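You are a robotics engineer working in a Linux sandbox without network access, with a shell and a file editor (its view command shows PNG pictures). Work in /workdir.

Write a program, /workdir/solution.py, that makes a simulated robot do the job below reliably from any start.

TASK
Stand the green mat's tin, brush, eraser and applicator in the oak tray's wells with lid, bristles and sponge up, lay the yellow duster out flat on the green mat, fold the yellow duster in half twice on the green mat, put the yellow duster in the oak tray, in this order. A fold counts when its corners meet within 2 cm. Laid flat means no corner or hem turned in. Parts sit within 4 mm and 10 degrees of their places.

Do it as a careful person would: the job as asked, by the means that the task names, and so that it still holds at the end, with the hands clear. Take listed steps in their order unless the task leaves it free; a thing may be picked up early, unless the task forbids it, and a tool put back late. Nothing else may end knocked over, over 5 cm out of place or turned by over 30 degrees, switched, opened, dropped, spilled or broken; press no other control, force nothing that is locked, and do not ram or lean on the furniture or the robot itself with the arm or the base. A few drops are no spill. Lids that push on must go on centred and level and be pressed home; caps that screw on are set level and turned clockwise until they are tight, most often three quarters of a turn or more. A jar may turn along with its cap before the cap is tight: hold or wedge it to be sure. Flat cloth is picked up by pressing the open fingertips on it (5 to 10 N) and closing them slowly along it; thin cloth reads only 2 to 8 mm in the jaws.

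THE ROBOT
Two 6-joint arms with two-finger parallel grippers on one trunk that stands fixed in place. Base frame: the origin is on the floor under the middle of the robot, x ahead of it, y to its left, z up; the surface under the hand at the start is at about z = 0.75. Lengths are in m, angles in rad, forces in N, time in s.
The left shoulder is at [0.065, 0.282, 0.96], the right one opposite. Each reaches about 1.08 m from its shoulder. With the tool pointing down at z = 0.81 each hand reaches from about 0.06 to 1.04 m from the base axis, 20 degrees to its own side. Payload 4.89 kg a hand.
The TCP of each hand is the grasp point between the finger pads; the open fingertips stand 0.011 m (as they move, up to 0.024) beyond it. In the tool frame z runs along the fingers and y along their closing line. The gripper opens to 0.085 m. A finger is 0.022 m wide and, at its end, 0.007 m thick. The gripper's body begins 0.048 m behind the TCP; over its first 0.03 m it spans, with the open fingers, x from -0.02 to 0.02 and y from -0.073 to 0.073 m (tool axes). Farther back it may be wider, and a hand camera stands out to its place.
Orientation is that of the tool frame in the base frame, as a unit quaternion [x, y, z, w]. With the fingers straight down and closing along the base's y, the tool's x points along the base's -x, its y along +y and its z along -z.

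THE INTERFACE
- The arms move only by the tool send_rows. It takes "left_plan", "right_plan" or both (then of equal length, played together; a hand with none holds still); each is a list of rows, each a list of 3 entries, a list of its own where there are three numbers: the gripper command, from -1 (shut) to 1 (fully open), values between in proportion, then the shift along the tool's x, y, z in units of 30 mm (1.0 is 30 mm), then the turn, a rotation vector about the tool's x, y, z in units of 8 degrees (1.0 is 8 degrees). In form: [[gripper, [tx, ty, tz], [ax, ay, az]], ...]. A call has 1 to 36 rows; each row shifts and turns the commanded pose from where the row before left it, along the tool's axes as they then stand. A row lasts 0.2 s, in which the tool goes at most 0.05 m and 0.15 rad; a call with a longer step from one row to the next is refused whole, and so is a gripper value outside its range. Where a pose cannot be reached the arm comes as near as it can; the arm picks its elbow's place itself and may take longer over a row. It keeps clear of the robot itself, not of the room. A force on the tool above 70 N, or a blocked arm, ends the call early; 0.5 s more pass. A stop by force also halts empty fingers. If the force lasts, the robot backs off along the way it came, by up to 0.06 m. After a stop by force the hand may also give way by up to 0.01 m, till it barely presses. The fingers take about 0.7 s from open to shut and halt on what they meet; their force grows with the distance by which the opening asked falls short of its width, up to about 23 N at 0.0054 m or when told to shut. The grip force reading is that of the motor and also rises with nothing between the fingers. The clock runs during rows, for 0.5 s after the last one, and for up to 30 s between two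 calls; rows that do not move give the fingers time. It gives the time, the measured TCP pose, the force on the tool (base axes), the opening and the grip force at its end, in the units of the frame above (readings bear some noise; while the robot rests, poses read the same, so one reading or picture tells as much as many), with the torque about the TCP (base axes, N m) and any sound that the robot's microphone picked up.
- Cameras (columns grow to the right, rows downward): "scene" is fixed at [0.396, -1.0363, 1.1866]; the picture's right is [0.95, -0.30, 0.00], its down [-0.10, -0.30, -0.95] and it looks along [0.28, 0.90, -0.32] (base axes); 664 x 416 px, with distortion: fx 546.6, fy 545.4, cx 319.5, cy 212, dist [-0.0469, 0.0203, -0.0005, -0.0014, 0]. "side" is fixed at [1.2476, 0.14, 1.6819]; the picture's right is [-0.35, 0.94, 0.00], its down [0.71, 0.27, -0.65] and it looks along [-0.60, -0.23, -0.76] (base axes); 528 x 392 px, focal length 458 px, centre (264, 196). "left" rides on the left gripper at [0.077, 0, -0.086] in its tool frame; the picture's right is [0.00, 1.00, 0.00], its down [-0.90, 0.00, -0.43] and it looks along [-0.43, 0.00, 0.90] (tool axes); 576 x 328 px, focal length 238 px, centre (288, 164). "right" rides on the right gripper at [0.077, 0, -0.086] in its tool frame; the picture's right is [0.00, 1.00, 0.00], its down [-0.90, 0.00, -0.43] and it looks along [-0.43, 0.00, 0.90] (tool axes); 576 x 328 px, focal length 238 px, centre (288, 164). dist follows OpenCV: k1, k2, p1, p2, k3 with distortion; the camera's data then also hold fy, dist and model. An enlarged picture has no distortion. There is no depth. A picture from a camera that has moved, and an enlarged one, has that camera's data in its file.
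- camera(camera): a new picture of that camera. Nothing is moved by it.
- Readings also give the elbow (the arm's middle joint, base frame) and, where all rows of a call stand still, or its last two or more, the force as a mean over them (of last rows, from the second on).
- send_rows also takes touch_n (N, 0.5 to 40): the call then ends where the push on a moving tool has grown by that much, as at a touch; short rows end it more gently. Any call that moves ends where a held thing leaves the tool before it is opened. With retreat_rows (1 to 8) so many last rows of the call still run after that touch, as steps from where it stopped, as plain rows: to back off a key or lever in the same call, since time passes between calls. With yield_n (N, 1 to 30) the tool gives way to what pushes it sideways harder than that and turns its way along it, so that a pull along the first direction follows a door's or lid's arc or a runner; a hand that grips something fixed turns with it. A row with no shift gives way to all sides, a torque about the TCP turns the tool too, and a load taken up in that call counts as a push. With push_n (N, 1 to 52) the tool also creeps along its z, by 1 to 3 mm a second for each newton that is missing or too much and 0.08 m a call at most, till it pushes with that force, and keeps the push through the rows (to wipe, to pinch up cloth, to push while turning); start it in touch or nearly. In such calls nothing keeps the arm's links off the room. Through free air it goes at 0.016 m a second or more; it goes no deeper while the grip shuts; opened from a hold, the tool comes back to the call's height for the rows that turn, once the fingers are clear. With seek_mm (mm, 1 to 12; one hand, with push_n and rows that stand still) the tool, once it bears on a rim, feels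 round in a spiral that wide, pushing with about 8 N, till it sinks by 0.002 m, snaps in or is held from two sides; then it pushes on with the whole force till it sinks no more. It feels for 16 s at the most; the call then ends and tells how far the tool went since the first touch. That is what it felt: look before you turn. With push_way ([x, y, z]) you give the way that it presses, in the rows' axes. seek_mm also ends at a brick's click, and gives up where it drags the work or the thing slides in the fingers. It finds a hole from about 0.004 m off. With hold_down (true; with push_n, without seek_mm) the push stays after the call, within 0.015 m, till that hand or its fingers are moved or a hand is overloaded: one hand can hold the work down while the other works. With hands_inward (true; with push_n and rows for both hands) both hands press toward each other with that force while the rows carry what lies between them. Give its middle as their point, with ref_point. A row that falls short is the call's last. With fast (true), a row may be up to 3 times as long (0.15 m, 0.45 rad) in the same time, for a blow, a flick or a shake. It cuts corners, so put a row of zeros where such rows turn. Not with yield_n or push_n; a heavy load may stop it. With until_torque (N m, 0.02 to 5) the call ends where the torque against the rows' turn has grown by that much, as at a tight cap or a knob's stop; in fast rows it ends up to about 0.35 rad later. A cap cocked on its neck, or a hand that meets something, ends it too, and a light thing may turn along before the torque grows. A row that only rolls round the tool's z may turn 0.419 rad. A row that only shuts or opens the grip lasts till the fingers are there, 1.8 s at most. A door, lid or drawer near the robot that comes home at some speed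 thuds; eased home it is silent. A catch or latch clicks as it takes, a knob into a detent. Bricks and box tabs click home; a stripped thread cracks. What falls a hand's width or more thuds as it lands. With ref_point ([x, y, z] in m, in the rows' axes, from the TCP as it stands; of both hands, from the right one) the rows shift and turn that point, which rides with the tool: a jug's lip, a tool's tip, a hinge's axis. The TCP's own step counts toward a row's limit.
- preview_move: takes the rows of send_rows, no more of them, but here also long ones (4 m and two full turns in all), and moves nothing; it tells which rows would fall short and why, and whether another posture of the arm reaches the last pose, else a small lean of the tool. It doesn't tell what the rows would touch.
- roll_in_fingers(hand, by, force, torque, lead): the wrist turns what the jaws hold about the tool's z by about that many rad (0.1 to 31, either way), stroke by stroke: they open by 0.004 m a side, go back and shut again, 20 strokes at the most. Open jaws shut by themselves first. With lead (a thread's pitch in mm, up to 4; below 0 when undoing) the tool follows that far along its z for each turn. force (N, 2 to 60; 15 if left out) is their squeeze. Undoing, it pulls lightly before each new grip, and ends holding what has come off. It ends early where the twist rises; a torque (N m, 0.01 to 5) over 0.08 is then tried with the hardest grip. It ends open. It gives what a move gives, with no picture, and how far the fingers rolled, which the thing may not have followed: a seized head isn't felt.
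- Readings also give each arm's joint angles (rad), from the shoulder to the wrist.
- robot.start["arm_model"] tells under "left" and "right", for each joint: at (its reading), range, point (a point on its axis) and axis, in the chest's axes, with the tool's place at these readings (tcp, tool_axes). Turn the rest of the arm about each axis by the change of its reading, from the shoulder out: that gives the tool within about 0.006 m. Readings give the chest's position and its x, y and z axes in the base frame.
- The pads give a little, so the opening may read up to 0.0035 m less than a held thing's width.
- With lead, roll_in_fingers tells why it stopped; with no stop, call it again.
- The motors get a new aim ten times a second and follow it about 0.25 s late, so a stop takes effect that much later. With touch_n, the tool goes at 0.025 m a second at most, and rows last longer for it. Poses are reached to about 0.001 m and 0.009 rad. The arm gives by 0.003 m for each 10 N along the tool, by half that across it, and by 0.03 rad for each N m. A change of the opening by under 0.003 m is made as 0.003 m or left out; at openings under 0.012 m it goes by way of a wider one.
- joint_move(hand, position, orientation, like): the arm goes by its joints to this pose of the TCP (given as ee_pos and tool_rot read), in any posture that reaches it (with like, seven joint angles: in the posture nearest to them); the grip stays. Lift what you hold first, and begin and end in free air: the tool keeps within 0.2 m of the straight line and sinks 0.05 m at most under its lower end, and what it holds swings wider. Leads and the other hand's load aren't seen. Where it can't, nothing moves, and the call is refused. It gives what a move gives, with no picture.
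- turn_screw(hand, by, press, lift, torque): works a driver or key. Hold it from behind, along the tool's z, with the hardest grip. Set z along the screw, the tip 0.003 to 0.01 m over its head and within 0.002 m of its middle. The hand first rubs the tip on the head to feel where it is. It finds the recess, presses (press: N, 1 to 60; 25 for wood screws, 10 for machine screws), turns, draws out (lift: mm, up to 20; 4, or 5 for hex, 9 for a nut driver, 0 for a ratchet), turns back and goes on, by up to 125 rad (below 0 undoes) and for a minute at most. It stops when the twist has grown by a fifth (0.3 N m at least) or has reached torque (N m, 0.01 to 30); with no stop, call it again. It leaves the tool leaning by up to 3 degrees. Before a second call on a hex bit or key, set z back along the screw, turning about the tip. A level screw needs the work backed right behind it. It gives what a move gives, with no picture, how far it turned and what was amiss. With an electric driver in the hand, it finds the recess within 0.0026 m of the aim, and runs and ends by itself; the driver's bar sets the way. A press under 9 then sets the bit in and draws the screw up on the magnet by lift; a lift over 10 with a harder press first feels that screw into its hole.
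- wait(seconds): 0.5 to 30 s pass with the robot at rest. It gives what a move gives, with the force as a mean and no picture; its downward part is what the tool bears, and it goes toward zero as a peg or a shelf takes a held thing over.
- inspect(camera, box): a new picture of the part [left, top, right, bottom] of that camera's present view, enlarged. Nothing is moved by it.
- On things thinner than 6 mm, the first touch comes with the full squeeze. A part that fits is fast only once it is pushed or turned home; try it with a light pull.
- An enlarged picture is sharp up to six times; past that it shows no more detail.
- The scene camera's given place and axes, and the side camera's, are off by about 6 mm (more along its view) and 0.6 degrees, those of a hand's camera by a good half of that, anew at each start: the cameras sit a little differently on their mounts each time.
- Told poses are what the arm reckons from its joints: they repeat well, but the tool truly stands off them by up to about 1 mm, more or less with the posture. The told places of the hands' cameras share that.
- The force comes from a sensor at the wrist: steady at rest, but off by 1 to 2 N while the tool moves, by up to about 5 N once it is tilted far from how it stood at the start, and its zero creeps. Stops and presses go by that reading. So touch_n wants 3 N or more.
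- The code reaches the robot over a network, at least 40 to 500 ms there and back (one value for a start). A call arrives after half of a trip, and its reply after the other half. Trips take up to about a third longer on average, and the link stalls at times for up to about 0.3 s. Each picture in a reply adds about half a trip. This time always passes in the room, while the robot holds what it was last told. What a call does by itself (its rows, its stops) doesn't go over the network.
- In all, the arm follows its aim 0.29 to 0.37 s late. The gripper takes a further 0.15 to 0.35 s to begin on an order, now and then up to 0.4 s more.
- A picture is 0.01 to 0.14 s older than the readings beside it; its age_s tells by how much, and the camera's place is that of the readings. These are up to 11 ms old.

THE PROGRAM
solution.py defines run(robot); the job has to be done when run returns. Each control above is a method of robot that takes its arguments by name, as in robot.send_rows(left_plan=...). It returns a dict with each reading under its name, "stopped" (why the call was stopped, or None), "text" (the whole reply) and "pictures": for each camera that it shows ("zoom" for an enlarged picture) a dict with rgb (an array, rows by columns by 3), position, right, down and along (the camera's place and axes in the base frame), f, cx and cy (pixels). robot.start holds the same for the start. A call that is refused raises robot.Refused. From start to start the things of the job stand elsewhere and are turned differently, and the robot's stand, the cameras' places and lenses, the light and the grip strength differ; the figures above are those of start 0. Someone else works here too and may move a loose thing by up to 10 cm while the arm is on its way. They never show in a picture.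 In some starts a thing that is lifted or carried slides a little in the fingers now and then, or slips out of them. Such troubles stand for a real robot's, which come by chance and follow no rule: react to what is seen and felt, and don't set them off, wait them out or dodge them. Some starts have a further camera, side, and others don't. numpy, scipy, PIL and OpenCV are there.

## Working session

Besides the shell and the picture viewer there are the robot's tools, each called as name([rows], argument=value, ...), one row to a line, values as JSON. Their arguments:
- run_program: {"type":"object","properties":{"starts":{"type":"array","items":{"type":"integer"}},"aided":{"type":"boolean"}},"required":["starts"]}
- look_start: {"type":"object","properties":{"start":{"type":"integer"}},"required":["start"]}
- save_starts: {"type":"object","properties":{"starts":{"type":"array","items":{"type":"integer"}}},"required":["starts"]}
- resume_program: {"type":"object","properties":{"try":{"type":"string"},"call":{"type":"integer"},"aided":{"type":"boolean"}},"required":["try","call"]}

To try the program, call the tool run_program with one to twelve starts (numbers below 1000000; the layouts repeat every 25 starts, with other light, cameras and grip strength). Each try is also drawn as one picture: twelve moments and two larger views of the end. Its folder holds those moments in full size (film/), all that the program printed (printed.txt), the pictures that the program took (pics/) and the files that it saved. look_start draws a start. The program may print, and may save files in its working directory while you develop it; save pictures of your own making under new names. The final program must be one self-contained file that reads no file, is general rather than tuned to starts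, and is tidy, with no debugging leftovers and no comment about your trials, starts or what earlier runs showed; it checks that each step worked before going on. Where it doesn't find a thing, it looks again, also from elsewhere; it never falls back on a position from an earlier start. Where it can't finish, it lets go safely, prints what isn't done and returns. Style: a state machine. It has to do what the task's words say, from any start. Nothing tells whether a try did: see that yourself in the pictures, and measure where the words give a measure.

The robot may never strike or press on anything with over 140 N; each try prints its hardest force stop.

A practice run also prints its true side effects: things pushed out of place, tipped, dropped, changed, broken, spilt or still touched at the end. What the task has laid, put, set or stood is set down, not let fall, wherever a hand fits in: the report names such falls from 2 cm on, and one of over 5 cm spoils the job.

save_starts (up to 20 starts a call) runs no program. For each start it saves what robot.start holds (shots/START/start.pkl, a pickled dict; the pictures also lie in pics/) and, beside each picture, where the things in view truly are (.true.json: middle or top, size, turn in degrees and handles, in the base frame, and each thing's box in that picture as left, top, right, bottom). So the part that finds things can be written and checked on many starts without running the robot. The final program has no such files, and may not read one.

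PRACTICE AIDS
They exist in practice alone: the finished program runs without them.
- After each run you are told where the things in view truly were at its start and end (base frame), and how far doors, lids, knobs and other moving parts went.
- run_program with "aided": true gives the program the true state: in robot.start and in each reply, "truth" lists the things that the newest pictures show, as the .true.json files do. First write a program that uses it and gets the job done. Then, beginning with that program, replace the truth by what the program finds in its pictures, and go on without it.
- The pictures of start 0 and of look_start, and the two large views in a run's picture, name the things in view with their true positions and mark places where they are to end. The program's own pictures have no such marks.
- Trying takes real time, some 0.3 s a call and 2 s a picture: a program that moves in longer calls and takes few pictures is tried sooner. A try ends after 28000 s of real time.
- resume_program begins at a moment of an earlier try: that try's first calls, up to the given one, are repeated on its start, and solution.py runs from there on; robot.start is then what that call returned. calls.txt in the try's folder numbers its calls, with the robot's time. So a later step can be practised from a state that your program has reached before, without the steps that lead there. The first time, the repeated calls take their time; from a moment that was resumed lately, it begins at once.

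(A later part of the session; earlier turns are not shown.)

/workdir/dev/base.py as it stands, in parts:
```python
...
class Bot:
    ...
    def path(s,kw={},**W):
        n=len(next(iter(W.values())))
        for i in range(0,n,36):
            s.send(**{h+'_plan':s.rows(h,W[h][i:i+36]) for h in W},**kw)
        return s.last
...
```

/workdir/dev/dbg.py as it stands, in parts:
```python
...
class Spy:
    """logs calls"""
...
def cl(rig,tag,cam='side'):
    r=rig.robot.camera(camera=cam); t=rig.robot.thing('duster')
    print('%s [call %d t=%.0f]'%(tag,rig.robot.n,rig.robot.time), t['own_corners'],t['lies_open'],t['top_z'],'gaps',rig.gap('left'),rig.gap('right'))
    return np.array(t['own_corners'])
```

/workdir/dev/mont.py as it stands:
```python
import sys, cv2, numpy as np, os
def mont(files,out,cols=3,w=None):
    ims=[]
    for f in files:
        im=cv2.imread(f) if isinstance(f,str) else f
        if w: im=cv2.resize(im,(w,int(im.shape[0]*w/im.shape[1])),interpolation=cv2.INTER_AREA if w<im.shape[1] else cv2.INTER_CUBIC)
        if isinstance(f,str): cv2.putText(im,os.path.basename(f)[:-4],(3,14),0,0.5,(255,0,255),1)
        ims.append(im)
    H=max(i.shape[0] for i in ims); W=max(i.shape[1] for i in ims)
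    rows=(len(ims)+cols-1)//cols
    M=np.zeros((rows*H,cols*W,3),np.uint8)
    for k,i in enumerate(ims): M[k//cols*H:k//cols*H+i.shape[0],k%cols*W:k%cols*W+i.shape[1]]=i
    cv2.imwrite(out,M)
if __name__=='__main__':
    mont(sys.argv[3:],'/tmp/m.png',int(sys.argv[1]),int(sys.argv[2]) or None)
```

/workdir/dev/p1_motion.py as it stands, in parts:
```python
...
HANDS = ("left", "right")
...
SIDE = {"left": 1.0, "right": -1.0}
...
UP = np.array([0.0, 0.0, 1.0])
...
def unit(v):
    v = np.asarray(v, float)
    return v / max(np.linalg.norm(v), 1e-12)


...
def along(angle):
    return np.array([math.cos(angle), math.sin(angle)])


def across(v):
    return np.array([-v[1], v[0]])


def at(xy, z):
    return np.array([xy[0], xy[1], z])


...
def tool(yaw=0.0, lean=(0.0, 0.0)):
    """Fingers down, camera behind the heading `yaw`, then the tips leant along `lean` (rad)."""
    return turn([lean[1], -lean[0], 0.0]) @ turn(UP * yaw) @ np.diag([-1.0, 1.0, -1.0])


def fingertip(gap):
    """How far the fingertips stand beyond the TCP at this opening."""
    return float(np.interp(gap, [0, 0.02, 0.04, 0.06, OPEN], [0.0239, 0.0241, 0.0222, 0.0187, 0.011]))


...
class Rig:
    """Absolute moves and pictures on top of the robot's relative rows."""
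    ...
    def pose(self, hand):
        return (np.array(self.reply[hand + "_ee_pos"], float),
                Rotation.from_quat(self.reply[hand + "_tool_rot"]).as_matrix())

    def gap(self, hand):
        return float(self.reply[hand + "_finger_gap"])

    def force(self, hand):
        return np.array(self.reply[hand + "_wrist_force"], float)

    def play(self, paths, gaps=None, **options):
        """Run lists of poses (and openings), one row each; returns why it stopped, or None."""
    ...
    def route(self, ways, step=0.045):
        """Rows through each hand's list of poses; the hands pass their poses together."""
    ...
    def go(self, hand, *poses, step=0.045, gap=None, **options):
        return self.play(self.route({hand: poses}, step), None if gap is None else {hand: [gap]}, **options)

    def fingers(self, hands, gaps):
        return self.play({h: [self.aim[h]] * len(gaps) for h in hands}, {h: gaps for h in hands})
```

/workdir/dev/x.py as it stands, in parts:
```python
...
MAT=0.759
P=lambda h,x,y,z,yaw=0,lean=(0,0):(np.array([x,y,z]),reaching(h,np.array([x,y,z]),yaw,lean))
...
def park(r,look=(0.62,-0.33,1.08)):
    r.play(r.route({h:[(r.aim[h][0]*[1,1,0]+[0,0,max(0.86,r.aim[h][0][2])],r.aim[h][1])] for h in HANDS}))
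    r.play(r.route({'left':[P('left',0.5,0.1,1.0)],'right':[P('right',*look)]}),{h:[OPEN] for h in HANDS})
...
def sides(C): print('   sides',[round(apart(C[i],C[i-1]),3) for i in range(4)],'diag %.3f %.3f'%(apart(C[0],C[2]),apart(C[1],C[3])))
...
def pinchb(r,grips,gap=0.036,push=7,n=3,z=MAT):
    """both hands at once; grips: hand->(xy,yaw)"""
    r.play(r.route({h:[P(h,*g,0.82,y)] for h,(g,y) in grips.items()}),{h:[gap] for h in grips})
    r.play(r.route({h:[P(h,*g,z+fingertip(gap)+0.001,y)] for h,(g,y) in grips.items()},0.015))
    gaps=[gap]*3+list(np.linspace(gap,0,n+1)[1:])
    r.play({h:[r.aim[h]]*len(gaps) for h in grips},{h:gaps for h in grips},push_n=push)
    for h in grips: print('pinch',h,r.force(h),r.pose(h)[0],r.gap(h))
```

View /tmp/m.png

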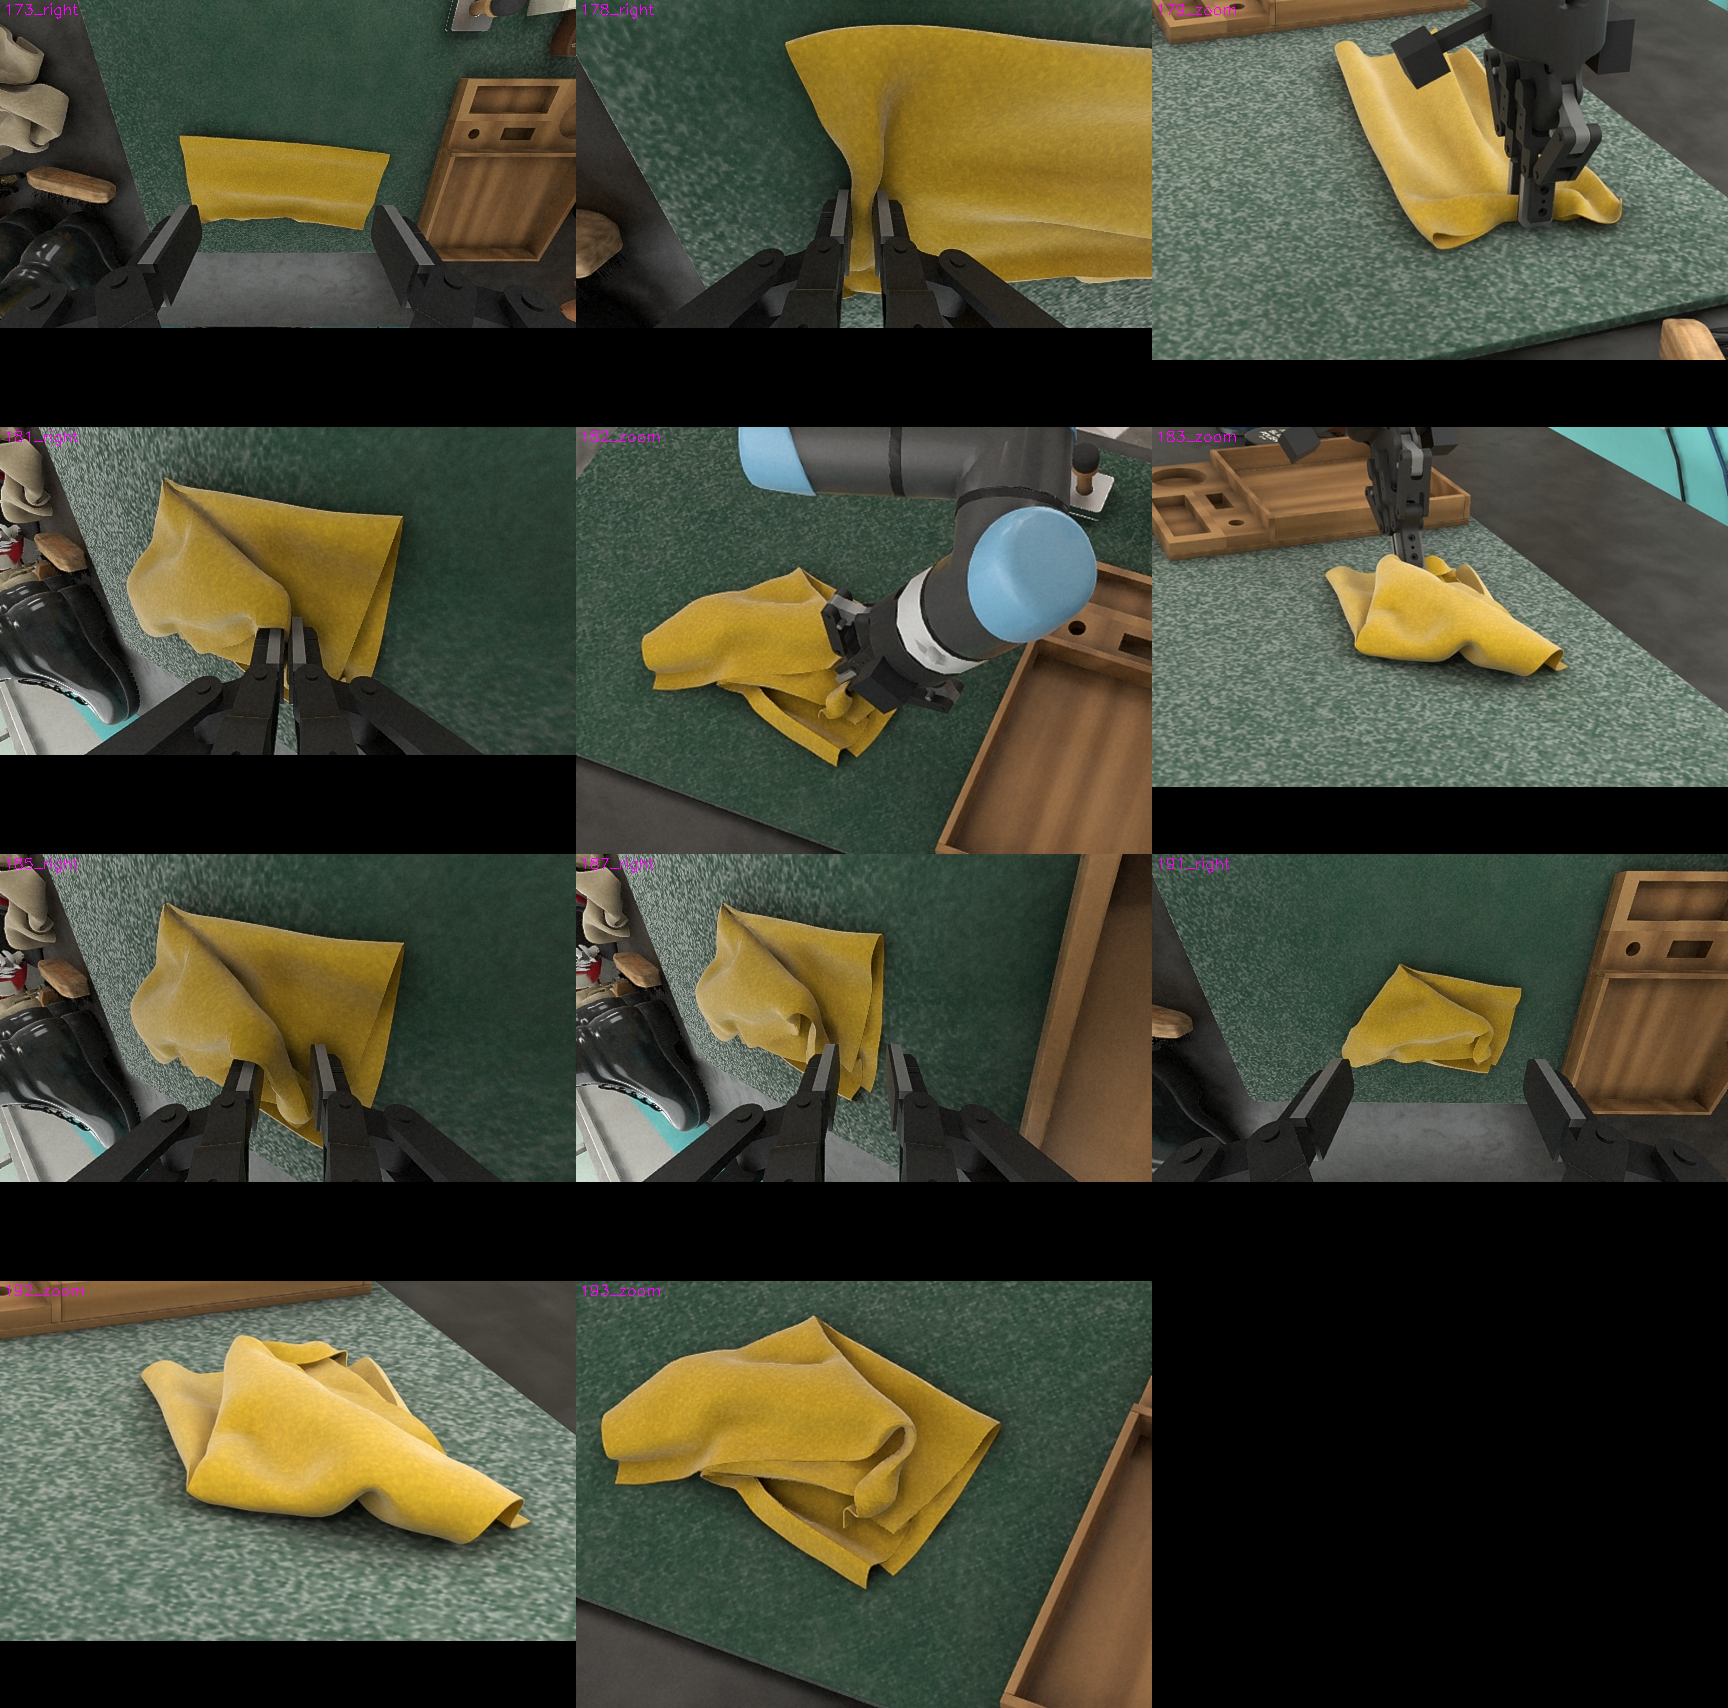

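```bash
cd /workdir
cat > solution.py <<'EOF'
import sys
sys.path.insert(0,'/workdir/dev')
from x import *
def run(robot):
    robot=Spy(robot); r=Rig(robot)
    C=cl(r,'flat','right')[:,:2]
    Y=-math.pi/2
    L=(C[1]+C[2])/2-[0.003,0.014]; R=(C[0]+C[3])/2+[0,0.014]
    pinchb(r,{'left':(L,Y),'right':(R,Y)},gap=0.04); C=cl(r,'pinched','left'); cl(r,'pinched','right')
    def both(cs,half=0.132):
        return {'left':[P('left',x,-0.31+half,z,Y,(lean,0)) for x,z,lean in cs],'right':[P('right',x,-0.31-half,z,Y,(lean,0)) for x,z,lean in cs]}
    r.play(r.route(both([(0.67,0.95,0)]),0.02)); C=cl(r,'hang','left'); robot.inspect(camera='scene',box=[230,180,430,380])
    r.play(r.route(both([(0.74,0.95,0),(0.73,0.915,0),(0.62,0.81,0.4),(0.595,0.79,0.6)]),0.015)); C=cl(r,'laid','left'); robot.inspect(camera='scene',box=[230,220,430,380])
    r.fingers(HANDS,[0.025])
    r.play(r.route(both([(0.55,0.82,0.6)]),0.015))
    park(r,(0.6,-0.30,1.0)); C=cl(r,'fold1','right'); sides(C); robot.inspect(camera='scene',box=[250,240,450,400])
EOF
```

```text
(no output)
```

resume_program(try="015_start0", call=120, aided=true)

```text
start 0: the program ran to its end; ended at 210 s after 18 calls; force stops 0; side effects: none; picture: runs/018_start0/film.png
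truly, at the start (base frame, m): red dubbin tin middle [0.521, 0.118, 0.773], turned 77.0 degrees; goat-hair buffing brush middle [0.54, 0.037, 0.779], turned -4.0 degrees; sponge-tipped applicator middle [0.542, -0.092, 0.794], turned -90.0 degrees; suede eraser middle [0.527, -0.018, 0.781], turned 10.0 degrees; yellow duster middle [0.605, 0.263, 0.768], its own corners [[0.503, 0.282, 0.759], [0.525, 0.203, 0.759], [0.692, 0.275, 0.751], [0.612, 0.379, 0.751]], 28% lying open; green mat top [0.7, -0.31, 0.759], turned 180.0 degrees; oak tray top [0.808, 0.025, 0.765], turned 180.0 degrees; green mat middle [0.7, -0.19, 0.754], turned -90.0 degrees; steel applicator holder middle [0.542, -0.092, 0.766], turned -90.0 degrees; canvas white lid middle [0.8, 0.31, 0.764], turned -105.0 degrees; canvas white tin middle [0.8, 0.31, 0.758], turned -105.0 degrees; oak valet tray middle [0.762, 0.025, 0.774], turned -90.0 degrees; black polish lid middle [0.81, 0.21, 0.764], turned -80.0 degrees; black polish dauber middle [0.812, 0.43, 0.764], turned 10.0 degrees; black polish tin middle [0.81, 0.21, 0.758], turned -80.0 degrees; white-bristled dauber middle [0.813, 0.49, 0.764], turned 5.0 degrees
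truly, at the end (base frame, m): red dubbin tin middle [0.521, 0.118, 0.773], turned 77.0 degrees; goat-hair buffing brush middle [0.54, 0.037, 0.779], turned -4.0 degrees; sponge-tipped applicator middle [0.542, -0.092, 0.794], turned -90.0 degrees; suede eraser middle [0.527, -0.018, 0.781], turned 10.0 degrees; yellow duster middle [0.669, -0.312, 0.761], its own corners [[0.722, -0.452, 0.759], [0.739, -0.168, 0.768], [0.713, -0.167, 0.76], [0.718, -0.456, 0.759]], 49% lying open; green mat top [0.7, -0.31, 0.759], turned 180.0 degrees; oak tray top [0.808, 0.025, 0.765], turned 180.0 degrees; green mat middle [0.7, -0.19, 0.754], turned -90.0 degrees; steel applicator holder middle [0.542, -0.092, 0.766], turned -90.0 degrees; oak valet tray middle [0.762, 0.025, 0.774], turned -90.0 degrees; black polish lid middle [0.81, 0.21, 0.764], turned -80.0 degrees; black polish tin middle [0.81, 0.21, 0.758], turned -80.0 degrees; canvas white lid middle [0.8, 0.31, 0.764], turned -105.0 degrees; beige rag middle [0.642, -0.669, 0.767], its own corners [[0.653, -0.675, 0.753], [0.725, -0.716, 0.753], [0.574, -0.772, 0.757], [0.57, -0.629, 0.753]], 38% lying open; canvas white tin middle [0.8, 0.31, 0.758], turned -105.0 degrees; black-bristled shoe brush middle [0.781, -0.631, 0.768], turned -108.0 degrees
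flat [call 1 t=181] [[0.813, -0.445, 0.76], [0.816, -0.158, 0.768], [0.534, -0.156, 0.775], [0.523, -0.444, 0.76]] 0.98 0.775 gaps 0.0848 0.0848
pinch left [-1.  -1.5  7.4] [ 0.6711 -0.1718  0.7845] 0.0052
pinch right [2.3 1.  6.9] [ 0.6669 -0.4296  0.7844] 0.004
pinched [call 5 t=194] [[0.803, -0.45, 0.76], [0.804, -0.157, 0.769], [0.551, -0.154, 0.774], [0.534, -0.444, 0.759]] 0.89 0.774 gaps 0.0052 0.004
pinched [call 6 t=194] [[0.803, -0.45, 0.76], [0.805, -0.157, 0.769], [0.551, -0.154, 0.774], [0.534, -0.444, 0.759]] 0.89 0.774 gaps 0.0052 0.004
hang [call 8 t=196] [[0.675, -0.455, 0.79], [0.695, -0.168, 0.794], [0.666, -0.167, 0.792], [0.668, -0.455, 0.792]] 0.1 0.937 gaps 0.002 0.002
laid [call 11 t=202] [[0.722, -0.452, 0.76], [0.739, -0.168, 0.769], [0.713, -0.167, 0.76], [0.718, -0.456, 0.759]] 0.48 0.779 gaps 0.002 0.002
fold1 [call 17 t=210] [[0.722, -0.452, 0.759], [0.739, -0.168, 0.768], [0.713, -0.167, 0.76], [0.718, -0.456, 0.759]] 0.49 0.775 gaps 0.0848 0.0852
   sides [0.006, 0.285, 0.027, 0.289] diag 0.285 0.289
```

```bash
cd /workdir; python3 dev/mont.py 4 400 $(ls runs/018_start0/pics/*.png | tail -8)
```

```text
(no output)
```

View /tmp/m.png

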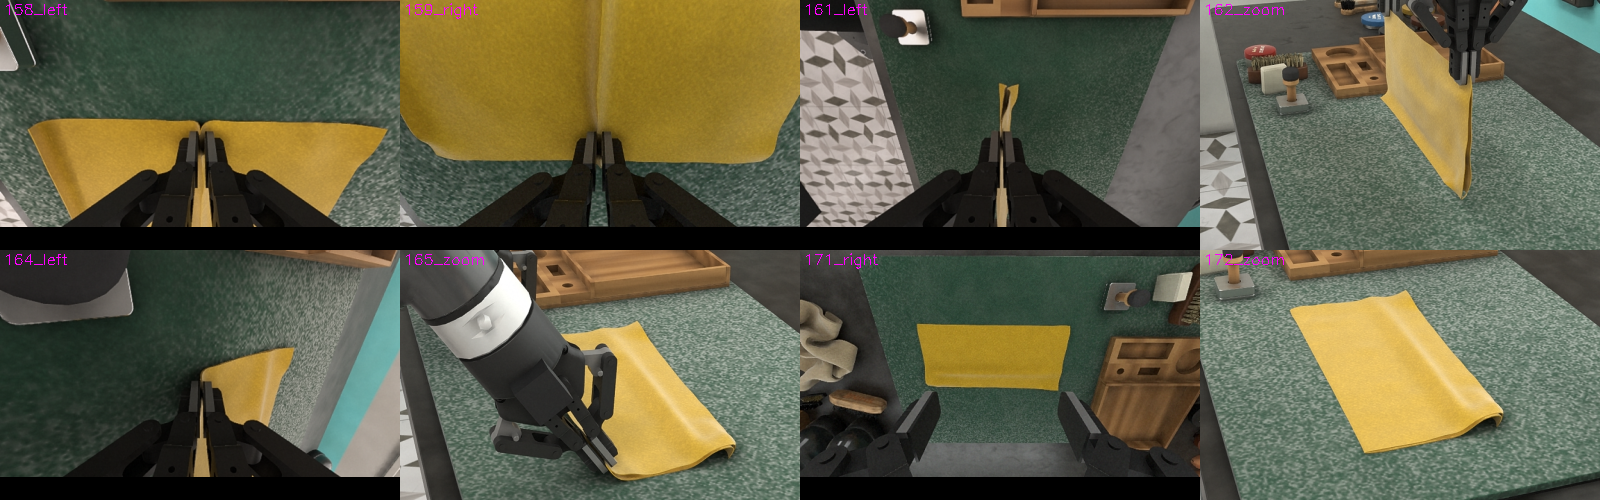

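```bash
cd /workdir
cat > solution.py <<'EOF'
import sys
sys.path.insert(0,'/workdir/dev')
from x import *
def pair(c,z,th,half,yaws,lean=0,spread=(0,0)):
    u=along(th); v=across(u)
    return {h:P(h,*(np.array(c)+SIDE[h]*v*half),z,th+yaws[h],u*lean-SIDE[h]*v*spread[i]) for i,h in enumerate(HANDS)}
def run2(r,ps,step): r.play(r.route({h:[p[h] for p in ps] for h in HANDS},step))
def run(robot):
    robot=Spy(robot); r=Rig(robot)
    C=cl(r,'flat','right')[:,:2]
    Y=-math.pi/2; ys={h:Y for h in HANDS}
    L=(C[1]+C[2])/2-[0.003,0.014]; R=(C[0]+C[3])/2+[0,0.014]
    pinchb(r,{'left':(L,Y),'right':(R,Y)},gap=0.04)
    run2(r,[pair((0.67,-0.30),0.95,0,0.131,ys)],0.02)
    run2(r,[pair((0.67-0.03*k/6,-0.30-0.09*k/6),0.95,k*math.pi/12,0.131,ys) for k in range(1,7)],0.02); cl(r,'turned')
    run2(r,[pair((0.64,y),z,math.pi/2,0.131,ys,l) for y,z,l in [(-0.39,0.925,0),(-0.34,0.90,-0.1),(-0.22,0.81,-0.3),(-0.19,0.79,-0.4)]],0.015); cl(r,'laid','left')
    r.fingers(HANDS,[0.025])
    run2(r,[pair((0.64,-0.165),0.84,math.pi/2,0.131,ys,-0.4)],0.015)
    park(r,(0.6,-0.26,1.0)); C=cl(r,'fold1','right'); sides(C); robot.inspect(camera='scene',box=[220,230,440,380])
EOF
```

```text
(no output)
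```

resume_program(try="015_start0", call=120, aided=true)

```text
start 0: the program ran to its end; ended at 212 s after 15 calls; force stops 0; side effects: none; picture: runs/019_start0/film.png
truly, at the start (base frame, m): red dubbin tin middle [0.521, 0.118, 0.773], turned 77.0 degrees; goat-hair buffing brush middle [0.54, 0.037, 0.779], turned -4.0 degrees; sponge-tipped applicator middle [0.542, -0.092, 0.794], turned -90.0 degrees; suede eraser middle [0.527, -0.018, 0.781], turned 10.0 degrees; yellow duster middle [0.605, 0.263, 0.768], its own corners [[0.503, 0.282, 0.759], [0.525, 0.203, 0.759], [0.692, 0.275, 0.751], [0.612, 0.379, 0.751]], 28% lying open; green mat top [0.7, -0.31, 0.759], turned 180.0 degrees; oak tray top [0.808, 0.025, 0.765], turned 180.0 degrees; green mat middle [0.7, -0.19, 0.754], turned -90.0 degrees; steel applicator holder middle [0.542, -0.092, 0.766], turned -90.0 degrees; canvas white lid middle [0.8, 0.31, 0.764], turned -105.0 degrees; canvas white tin middle [0.8, 0.31, 0.758], turned -105.0 degrees; oak valet tray middle [0.762, 0.025, 0.774], turned -90.0 degrees; black polish lid middle [0.81, 0.21, 0.764], turned -80.0 degrees; black polish dauber middle [0.812, 0.43, 0.764], turned 10.0 degrees; black polish tin middle [0.81, 0.21, 0.758], turned -80.0 degrees; white-bristled dauber middle [0.813, 0.49, 0.764], turned 5.0 degrees
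truly, at the end (base frame, m): red dubbin tin middle [0.521, 0.118, 0.773], turned 77.0 degrees; goat-hair buffing brush middle [0.54, 0.037, 0.779], turned -4.0 degrees; sponge-tipped applicator middle [0.542, -0.092, 0.794], turned -90.0 degrees; suede eraser middle [0.527, -0.018, 0.781], turned 10.0 degrees; yellow duster middle [0.641, -0.264, 0.76], its own corners [[0.784, -0.332, 0.767], [0.493, -0.334, 0.76], [0.496, -0.324, 0.774], [0.786, -0.331, 0.767]], 52% lying open; green mat top [0.7, -0.31, 0.759], turned 180.0 degrees; oak tray top [0.808, 0.025, 0.765], turned 180.0 degrees; green mat middle [0.7, -0.19, 0.754], turned -90.0 degrees; steel applicator holder middle [0.542, -0.092, 0.766], turned -90.0 degrees; oak valet tray middle [0.762, 0.025, 0.774], turned -90.0 degrees; black polish lid middle [0.81, 0.21, 0.764], turned -80.0 degrees; black polish tin middle [0.81, 0.21, 0.758], turned -80.0 degrees; canvas white lid middle [0.8, 0.31, 0.764], turned -105.0 degrees; canvas white tin middle [0.8, 0.31, 0.758], turned -105.0 degrees
flat [call 1 t=181] [[0.813, -0.445, 0.76], [0.816, -0.158, 0.768], [0.534, -0.156, 0.775], [0.523, -0.444, 0.76]] 0.98 0.775 gaps 0.0848 0.0848
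pinch left [-1.  -1.5  7.4] [ 0.6711 -0.1718  0.7845] 0.0052
pinch right [2.3 1.  6.9] [ 0.6669 -0.4296  0.7844] 0.004
turned [call 7 t=200] [[0.783, -0.394, 0.79], [0.497, -0.373, 0.792], [0.5, -0.403, 0.79], [0.787, -0.395, 0.791]] 0.09 0.935 gaps 0.002 0.002
laid [call 9 t=205] [[0.784, -0.332, 0.766], [0.493, -0.334, 0.76], [0.496, -0.324, 0.774], [0.786, -0.331, 0.766]] 0.5 0.777 gaps 0.002 0.002
fold1 [call 14 t=212] [[0.784, -0.332, 0.767], [0.493, -0.334, 0.76], [0.496, -0.324, 0.774], [0.786, -0.331, 0.767]] 0.52 0.774 gaps 0.0848 0.0848
   sides [0.002, 0.291, 0.017, 0.29] diag 0.288 0.293
```

```bash
cd /workdir; tail -1 runs/019_start0/calls.txt; python3 dev/mont.py 4 400 $(ls runs/019_start0/pics/*.png | tail -4)
```

```text
135 211.7 s inspect
```

View /tmp/m.png

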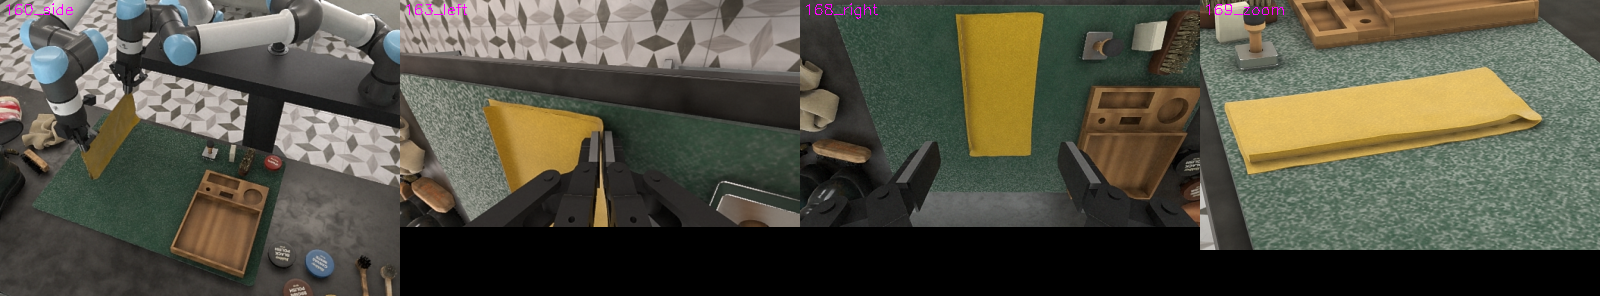

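```bash
cd /workdir
cat >> dev/x.py <<'EOF'
def pair(c,z,th,half,yaws,lean=0,spread=(0,0)):
    u=along(th); v=across(u)
    return {h:P(h,*(np.array(c)+SIDE[h]*v*half),z,th+yaws[h],u*lean-SIDE[h]*v*spread[i]) for i,h in enumerate(HANDS)}
def run2(r,ps,step): r.play(r.route({h:[p[h] for p in ps] for h in HANDS},step))
def pinchl(r,grips,gap=0.04,push=7,n=3,z=MAT):
    """grips: hand->(xy,R)"""
    T={h:(at(g,z+0.011*abs(R[2,0])+0.002)-R[:,2]*fingertip(gap),R) for h,(g,R) in grips.items()}
    r.play(r.route({h:[(p+[0,0,0.04],R)] for h,(p,R) in T.items()}),{h:[gap] for h in grips})
    r.play(r.route({h:[T[h]] for h in T},0.015))
    gaps=[gap]*3+list(np.linspace(gap,0,n+1)[1:])
    r.play({h:[r.aim[h]]*len(gaps) for h in grips},{h:gaps for h in grips},push_n=push)
    for h in grips: print('pinch',h,r.force(h),r.pose(h)[0],T[h][0].round(4),r.gap(h))
def shift(r,ds,step=0.02,hands=HANDS):
    r.play(r.route({h:[(r.aim[h][0]+d,r.aim[h][1]) for d in ds] for h in hands},step))
EOF
cat > solution.py <<'EOF'
import sys
sys.path.insert(0,'/workdir/dev')
from x import *
def run(robot):
    robot=Spy(robot); r=Rig(robot)
    Y=math.pi/2
    r.play(r.route({'left':[P('left',0.64,-0.1,0.9,-Y)],'right':[P('right',0.64,-0.38,0.9,Y,(0,0.4))]}))
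    pinchl(r,{'left':((0.640,-0.203),tool(-Y,(0,-0.05))),'right':((0.640,-0.315),tool(Y,(0,0.4)))},gap=0.045); cl(r,'pinched','left'); cl(r,'pinched','right'); cl(r,'pinched')
    shift(r,[[0,0,0.04]],0.01); cl(r,'up'); robot.inspect(camera='scene',box=[220,200,440,380])
    shift(r,[[0,0,0.125]]); C=cl(r,'hang'); sides(C); robot.inspect(camera='scene',box=[220,150,440,380])
EOF
```

```text
(no output)
```

resume_program(try="019_start0", call=135, aided=true)

```text
start 0: the program ran to its end; ended at 230 s after 13 calls; force stops 0; side effects: polishing cloth is still touched; picture: runs/020_start0/film.png
truly, at the start (base frame, m): red dubbin tin middle [0.521, 0.118, 0.773], turned 77.0 degrees; goat-hair buffing brush middle [0.54, 0.037, 0.779], turned -4.0 degrees; sponge-tipped applicator middle [0.542, -0.092, 0.794], turned -90.0 degrees; suede eraser middle [0.527, -0.018, 0.781], turned 10.0 degrees; yellow duster middle [0.605, 0.263, 0.768], its own corners [[0.503, 0.282, 0.759], [0.525, 0.203, 0.759], [0.692, 0.275, 0.751], [0.612, 0.379, 0.751]], 28% lying open; green mat top [0.7, -0.31, 0.759], turned 180.0 degrees; oak tray top [0.808, 0.025, 0.765], turned 180.0 degrees; green mat middle [0.7, -0.19, 0.754], turned -90.0 degrees; steel applicator holder middle [0.542, -0.092, 0.766], turned -90.0 degrees; canvas white lid middle [0.8, 0.31, 0.764], turned -105.0 degrees; canvas white tin middle [0.8, 0.31, 0.758], turned -105.0 degrees; oak valet tray middle [0.762, 0.025, 0.774], turned -90.0 degrees; black polish lid middle [0.81, 0.21, 0.764], turned -80.0 degrees; black polish dauber middle [0.812, 0.43, 0.764], turned 10.0 degrees; black polish tin middle [0.81, 0.21, 0.758], turned -80.0 degrees; white-bristled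 dauber middle [0.813, 0.49, 0.764], turned 5.0 degrees
truly, at the end (base frame, m): red dubbin tin middle [0.521, 0.118, 0.773], turned 77.0 degrees; goat-hair buffing brush middle [0.54, 0.037, 0.779], turned -4.0 degrees; sponge-tipped applicator middle [0.542, -0.092, 0.794], turned -90.0 degrees; suede eraser middle [0.527, -0.018, 0.781], turned 10.0 degrees; yellow duster middle [0.636, -0.246, 0.84], its own corners [[0.673, -0.287, 0.777], [0.588, -0.265, 0.76], [0.601, -0.317, 0.797], [0.641, -0.345, 0.798]], 13% lying open; green mat top [0.7, -0.31, 0.759], turned 180.0 degrees; oak tray top [0.808, 0.025, 0.765], turned 180.0 degrees; green mat middle [0.7, -0.19, 0.754], turned -90.0 degrees; steel applicator holder middle [0.542, -0.092, 0.766], turned -90.0 degrees; oak valet tray middle [0.762, 0.025, 0.774], turned -90.0 degrees; black-bristled shoe brush middle [0.781, -0.631, 0.768], turned -108.0 degrees; beige rag middle [0.642, -0.669, 0.767], its own corners [[0.653, -0.675, 0.753], [0.725, -0.716, 0.753], [0.574, -0.772, 0.757], [0.57, -0.629, 0.753]], 38% lying open
pinch left [-1.1 -0.6  6.9] [ 0.6393 -0.2031  0.785 ] [ 0.64   -0.2019  0.7828] 0.004
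pinch right [0.1 1.  6.8] [ 0.6388 -0.3226  0.787 ] [ 0.64   -0.3233  0.7849] 0.0084
pinched [call 5 t=225] [[0.774, -0.337, 0.767], [0.5, -0.326, 0.759], [0.515, -0.328, 0.766], [0.768, -0.337, 0.765]] 0.46 0.776 gaps 0.004 0.0084
pinched [call 6 t=225] [[0.774, -0.337, 0.767], [0.5, -0.326, 0.759], [0.515, -0.328, 0.766], [0.768, -0.337, 0.765]] 0.46 0.776 gaps 0.004 0.0084
pinched [call 7 t=225] [[0.774, -0.337, 0.767], [0.5, -0.326, 0.759], [0.515, -0.328, 0.766], [0.768, -0.337, 0.765]] 0.46 0.776 gaps 0.004 0.0084
up [call 9 t=227] [[0.774, -0.337, 0.768], [0.501, -0.323, 0.76], [0.52, -0.325, 0.769], [0.758, -0.343, 0.76]] 0.45 0.813 gaps 0.0016 0.0084
hang [call 12 t=230] [[0.673, -0.287, 0.777], [0.588, -0.265, 0.76], [0.605, -0.317, 0.796], [0.639, -0.345, 0.798]] 0.13 0.937 gaps 0.0016 0.0024
   sides [0.07, 0.089, 0.065, 0.044] diag 0.077 0.102
```

```bash
cd /workdir; tail -1 runs/020_start0/calls.txt; python3 dev/mont.py 4 400 $(ls runs/020_start0/pics/*.png | tail -7)
```

```text
148 229.9 s inspect
```

View /tmp/m.png

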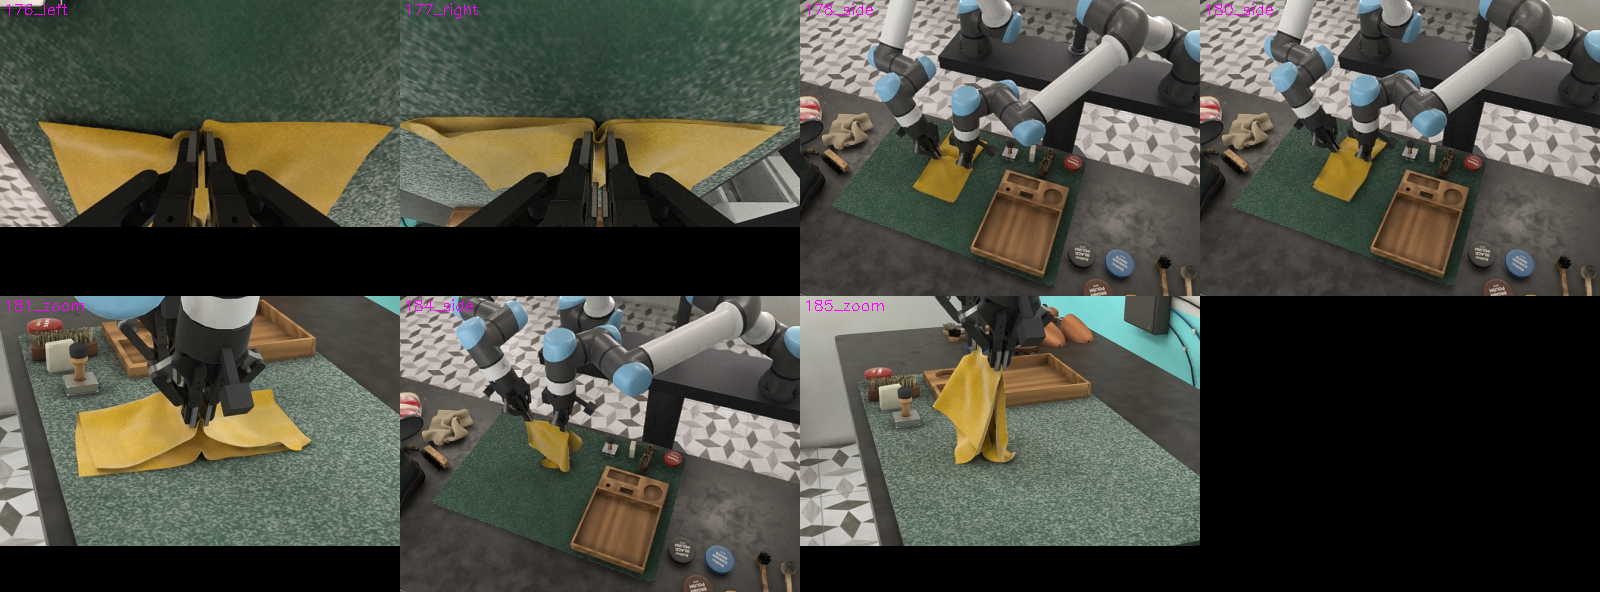

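```bash
cd /workdir
cat > solution.py <<'EOF'
import sys
sys.path.insert(0,'/workdir/dev')
from x import *
def run(robot):
    robot=Spy(robot); r=Rig(robot)
    Y=math.pi/2; h='right'
    r.play(r.route({'left':[P('left',0.5,0.25,1.0)],'right':[P('right',0.64,-0.22,0.9,Y)]}))
    pinchl(r,{h:((0.640,-0.198),tool(Y))},gap=0.044,n=4); cl(r,'pinched','right')
    shift(r,[[0,0,0.05]],0.01,[h]); cl(r,'up','right'); robot.inspect(camera='scene',box=[220,200,440,380])
    shift(r,[[0,-0.04,0.09],[0,-0.06,0.21]],0.02,[h]); C=cl(r,'hang','right'); sides(C); robot.inspect(camera='scene',box=[220,130,440,380]);robot.inspect(camera='side',box=[100,80,300,280])
EOF
```

```text
(no output)
```

resume_program(try="019_start0", call=135, aided=true)

```text
start 0: the program ran to its end; ended at 227 s after 12 calls; force stops 0; side effects: polishing cloth is still touched; picture: runs/021_start0/film.png
truly, at the start (base frame, m): red dubbin tin middle [0.521, 0.118, 0.773], turned 77.0 degrees; goat-hair buffing brush middle [0.54, 0.037, 0.779], turned -4.0 degrees; sponge-tipped applicator middle [0.542, -0.092, 0.794], turned -90.0 degrees; suede eraser middle [0.527, -0.018, 0.781], turned 10.0 degrees; yellow duster middle [0.605, 0.263, 0.768], its own corners [[0.503, 0.282, 0.759], [0.525, 0.203, 0.759], [0.692, 0.275, 0.751], [0.612, 0.379, 0.751]], 28% lying open; green mat top [0.7, -0.31, 0.759], turned 180.0 degrees; oak tray top [0.808, 0.025, 0.765], turned 180.0 degrees; green mat middle [0.7, -0.19, 0.754], turned -90.0 degrees; steel applicator holder middle [0.542, -0.092, 0.766], turned -90.0 degrees; canvas white lid middle [0.8, 0.31, 0.764], turned -105.0 degrees; canvas white tin middle [0.8, 0.31, 0.758], turned -105.0 degrees; oak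 valet tray middle [0.762, 0.025, 0.774], turned -90.0 degrees; black polish lid middle [0.81, 0.21, 0.764], turned -80.0 degrees; black polish dauber middle [0.812, 0.43, 0.764], turned 10.0 degrees; black polish tin middle [0.81, 0.21, 0.758], turned -80.0 degrees; white-bristled dauber middle [0.813, 0.49, 0.764], turned 5.0 degrees
truly, at the end (base frame, m): red dubbin tin middle [0.521, 0.118, 0.773], turned 77.0 degrees; goat-hair buffing brush middle [0.54, 0.037, 0.779], turned -4.0 degrees; sponge-tipped applicator middle [0.542, -0.092, 0.794], turned -90.0 degrees; suede eraser middle [0.527, -0.018, 0.781], turned 10.0 degrees; yellow duster middle [0.641, -0.274, 0.927], its own corners [[0.65, -0.283, 0.813], [0.637, -0.288, 0.825], [0.601, -0.279, 0.855], [0.693, -0.291, 0.866]], 15% lying open; green mat top [0.7, -0.31, 0.759], turned 180.0 degrees; oak tray top [0.808, 0.025, 0.765], turned 180.0 degrees; green mat middle [0.7, -0.19, 0.754], turned -90.0 degrees; steel applicator holder middle [0.542, -0.092, 0.766], turned -90.0 degrees; canvas white lid middle [0.8, 0.31, 0.764], turned -105.0 degrees; black polish lid middle [0.81, 0.21, 0.764], turned -80.0 degrees; black polish tin middle [0.81, 0.21, 0.758], turned -80.0 degrees; oak valet tray middle [0.762, 0.025, 0.774], turned -90.0 degrees; black polish dauber middle [0.812, 0.43, 0.764], turned 10.0 degrees; white-bristled dauber middle [0.813, 0.49, 0.764], turned 5.0 degrees
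pinch right [3.1 0.8 6.7] [ 0.6401 -0.1981  0.7846] [ 0.64   -0.198   0.7825] 0.0084
pinched [call 5 t=221] [[0.784, -0.327, 0.767], [0.491, -0.323, 0.76], [0.502, -0.313, 0.775], [0.779, -0.319, 0.764]] 0.48 0.78 gaps 0.0848 0.0084
up [call 7 t=223] [[0.782, -0.32, 0.766], [0.493, -0.321, 0.76], [0.511, -0.319, 0.769], [0.762, -0.313, 0.761]] 0.46 0.823 gaps 0.0848 0.002
hang [call 10 t=227] [[0.649, -0.284, 0.813], [0.636, -0.288, 0.825], [0.6, -0.276, 0.856], [0.694, -0.295, 0.866]] 0.16 1.03 gaps 0.0848 0.002
   sides [0.07, 0.018, 0.049, 0.096] diag 0.066 0.071
```

```bash
cd /workdir; tail -1 runs/021_start0/calls.txt; python3 dev/mont.py 3 500 $(ls runs/021_start0/pics/*.png | tail -6)
```

```text
147 227.0 s inspect
```

View /tmp/m.png

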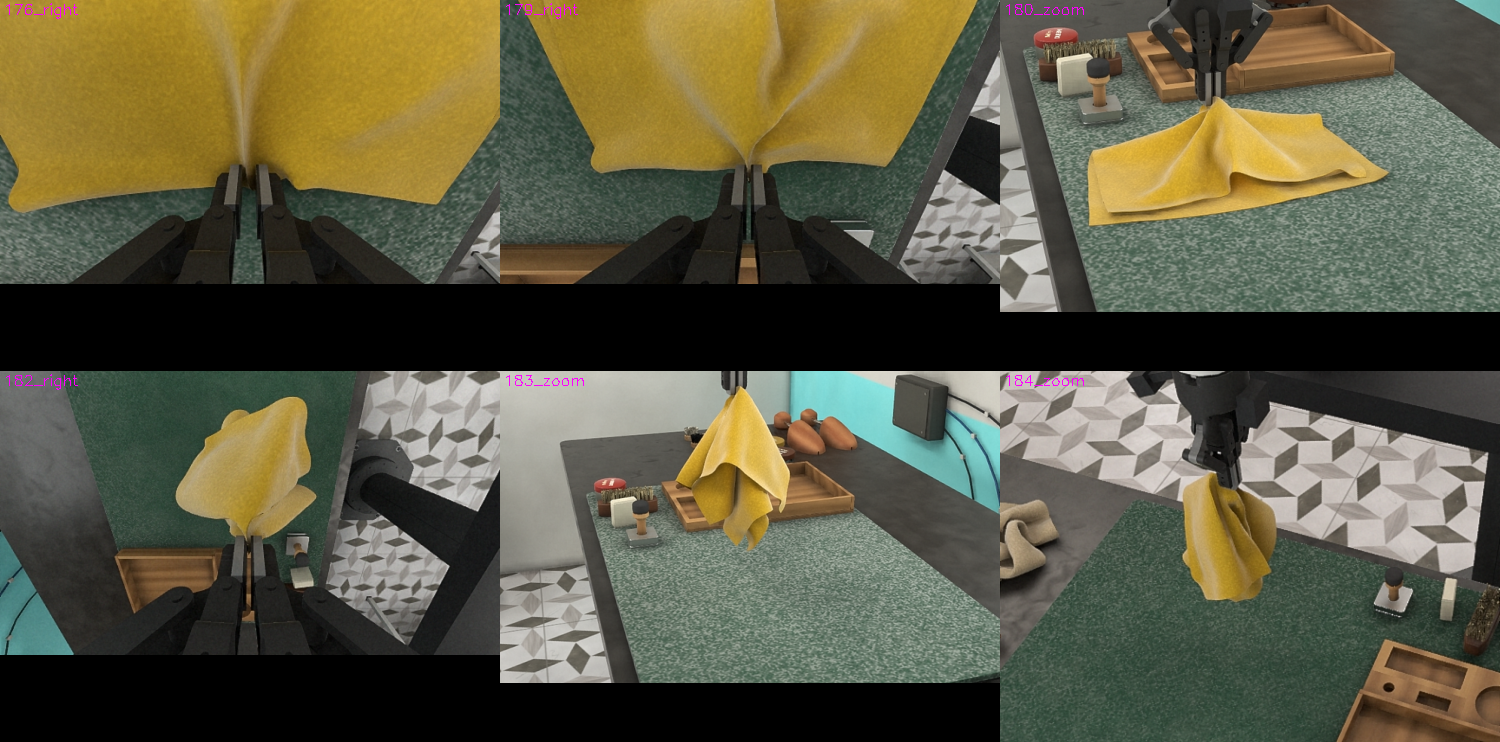

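```bash
cd /workdir
cat >> dev/x.py <<'EOF'
def edge(r,h,e,d,yaw,bite=0.04,gap=0.05,lam=0.07,push=7,n=10,share=1.0,z=MAT,extra=(0,0),last=0.0):
    """share=1: inner finger still, 0: centred"""
    e=np.array(e,float); d=unit(d); R=tool(yaw,d*lam+np.array(extra))
    c=e+d*(bite-gap/2)
    p=at(c,z+(gap/2+0.007)*math.sin(lam)+0.011*abs(R[2,0])+0.003)-R[:,2]*fingertip(gap)
    r.go(h,(p+[0,0,0.04],R),gap=gap); r.go(h,(p,R),step=0.015)
    r.play({h:[r.aim[h]]*3},push_n=push); print('   torque',r.reply[h+'_torque'],r.force(h),r.pose(h)[0][2])
    gaps=list(np.linspace(gap,last,n+1)[1:])+[last]*3
    p,R=r.aim[h]
    r.play({h:[(p+at(d,0)*share*(gap-g)/2,R) for g in gaps]},{h:gaps},push_n=push); g1=r.gap(h)
    p,R=r.aim[h]
    r.play({h:[(p+UP*0.004,R)]*3},{h:[0]})
    print('edge',h,r.pose(h)[0],g1,r.gap(h))
def zoom(r,h): r.robot.inspect(camera=h,box=[188,120,388,280])
EOF
cat > solution.py <<'EOF'
import sys
sys.path.insert(0,'/workdir/dev')
from x import *
def run(robot):
    robot=Spy(robot); r=Rig(robot)
    Y=math.pi/2; h='right'
    r.play(r.route({'left':[P('left',0.5,0.25,1.0)],'right':[P('right',0.64,-0.22,0.9,Y)]}))
    for e,d,yaw,lam in [((0.786,-0.318),(-1,0),Y,0.06),((0.494,-0.318),(1,0),Y,0.09),((0.786,-0.203),(-1,0),-Y,0.09),((0.494,-0.203),(1,0),-Y,0.06)]:
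        edge(r,h,e,d,yaw,lam=lam); zoom(r,h)
        shift(r,[[d[0]*0.01,0,0.035]],0.01,[h]); cl(r,'up','right'); zoom(r,h)
        shift(r,[[-d[0]*0.01,0,-0.03]],0.01,[h]); r.fingers([h],[0.04]); shift(r,[[0,0,0.06]],0.02,[h])
EOF
```

```text
(no output)
```

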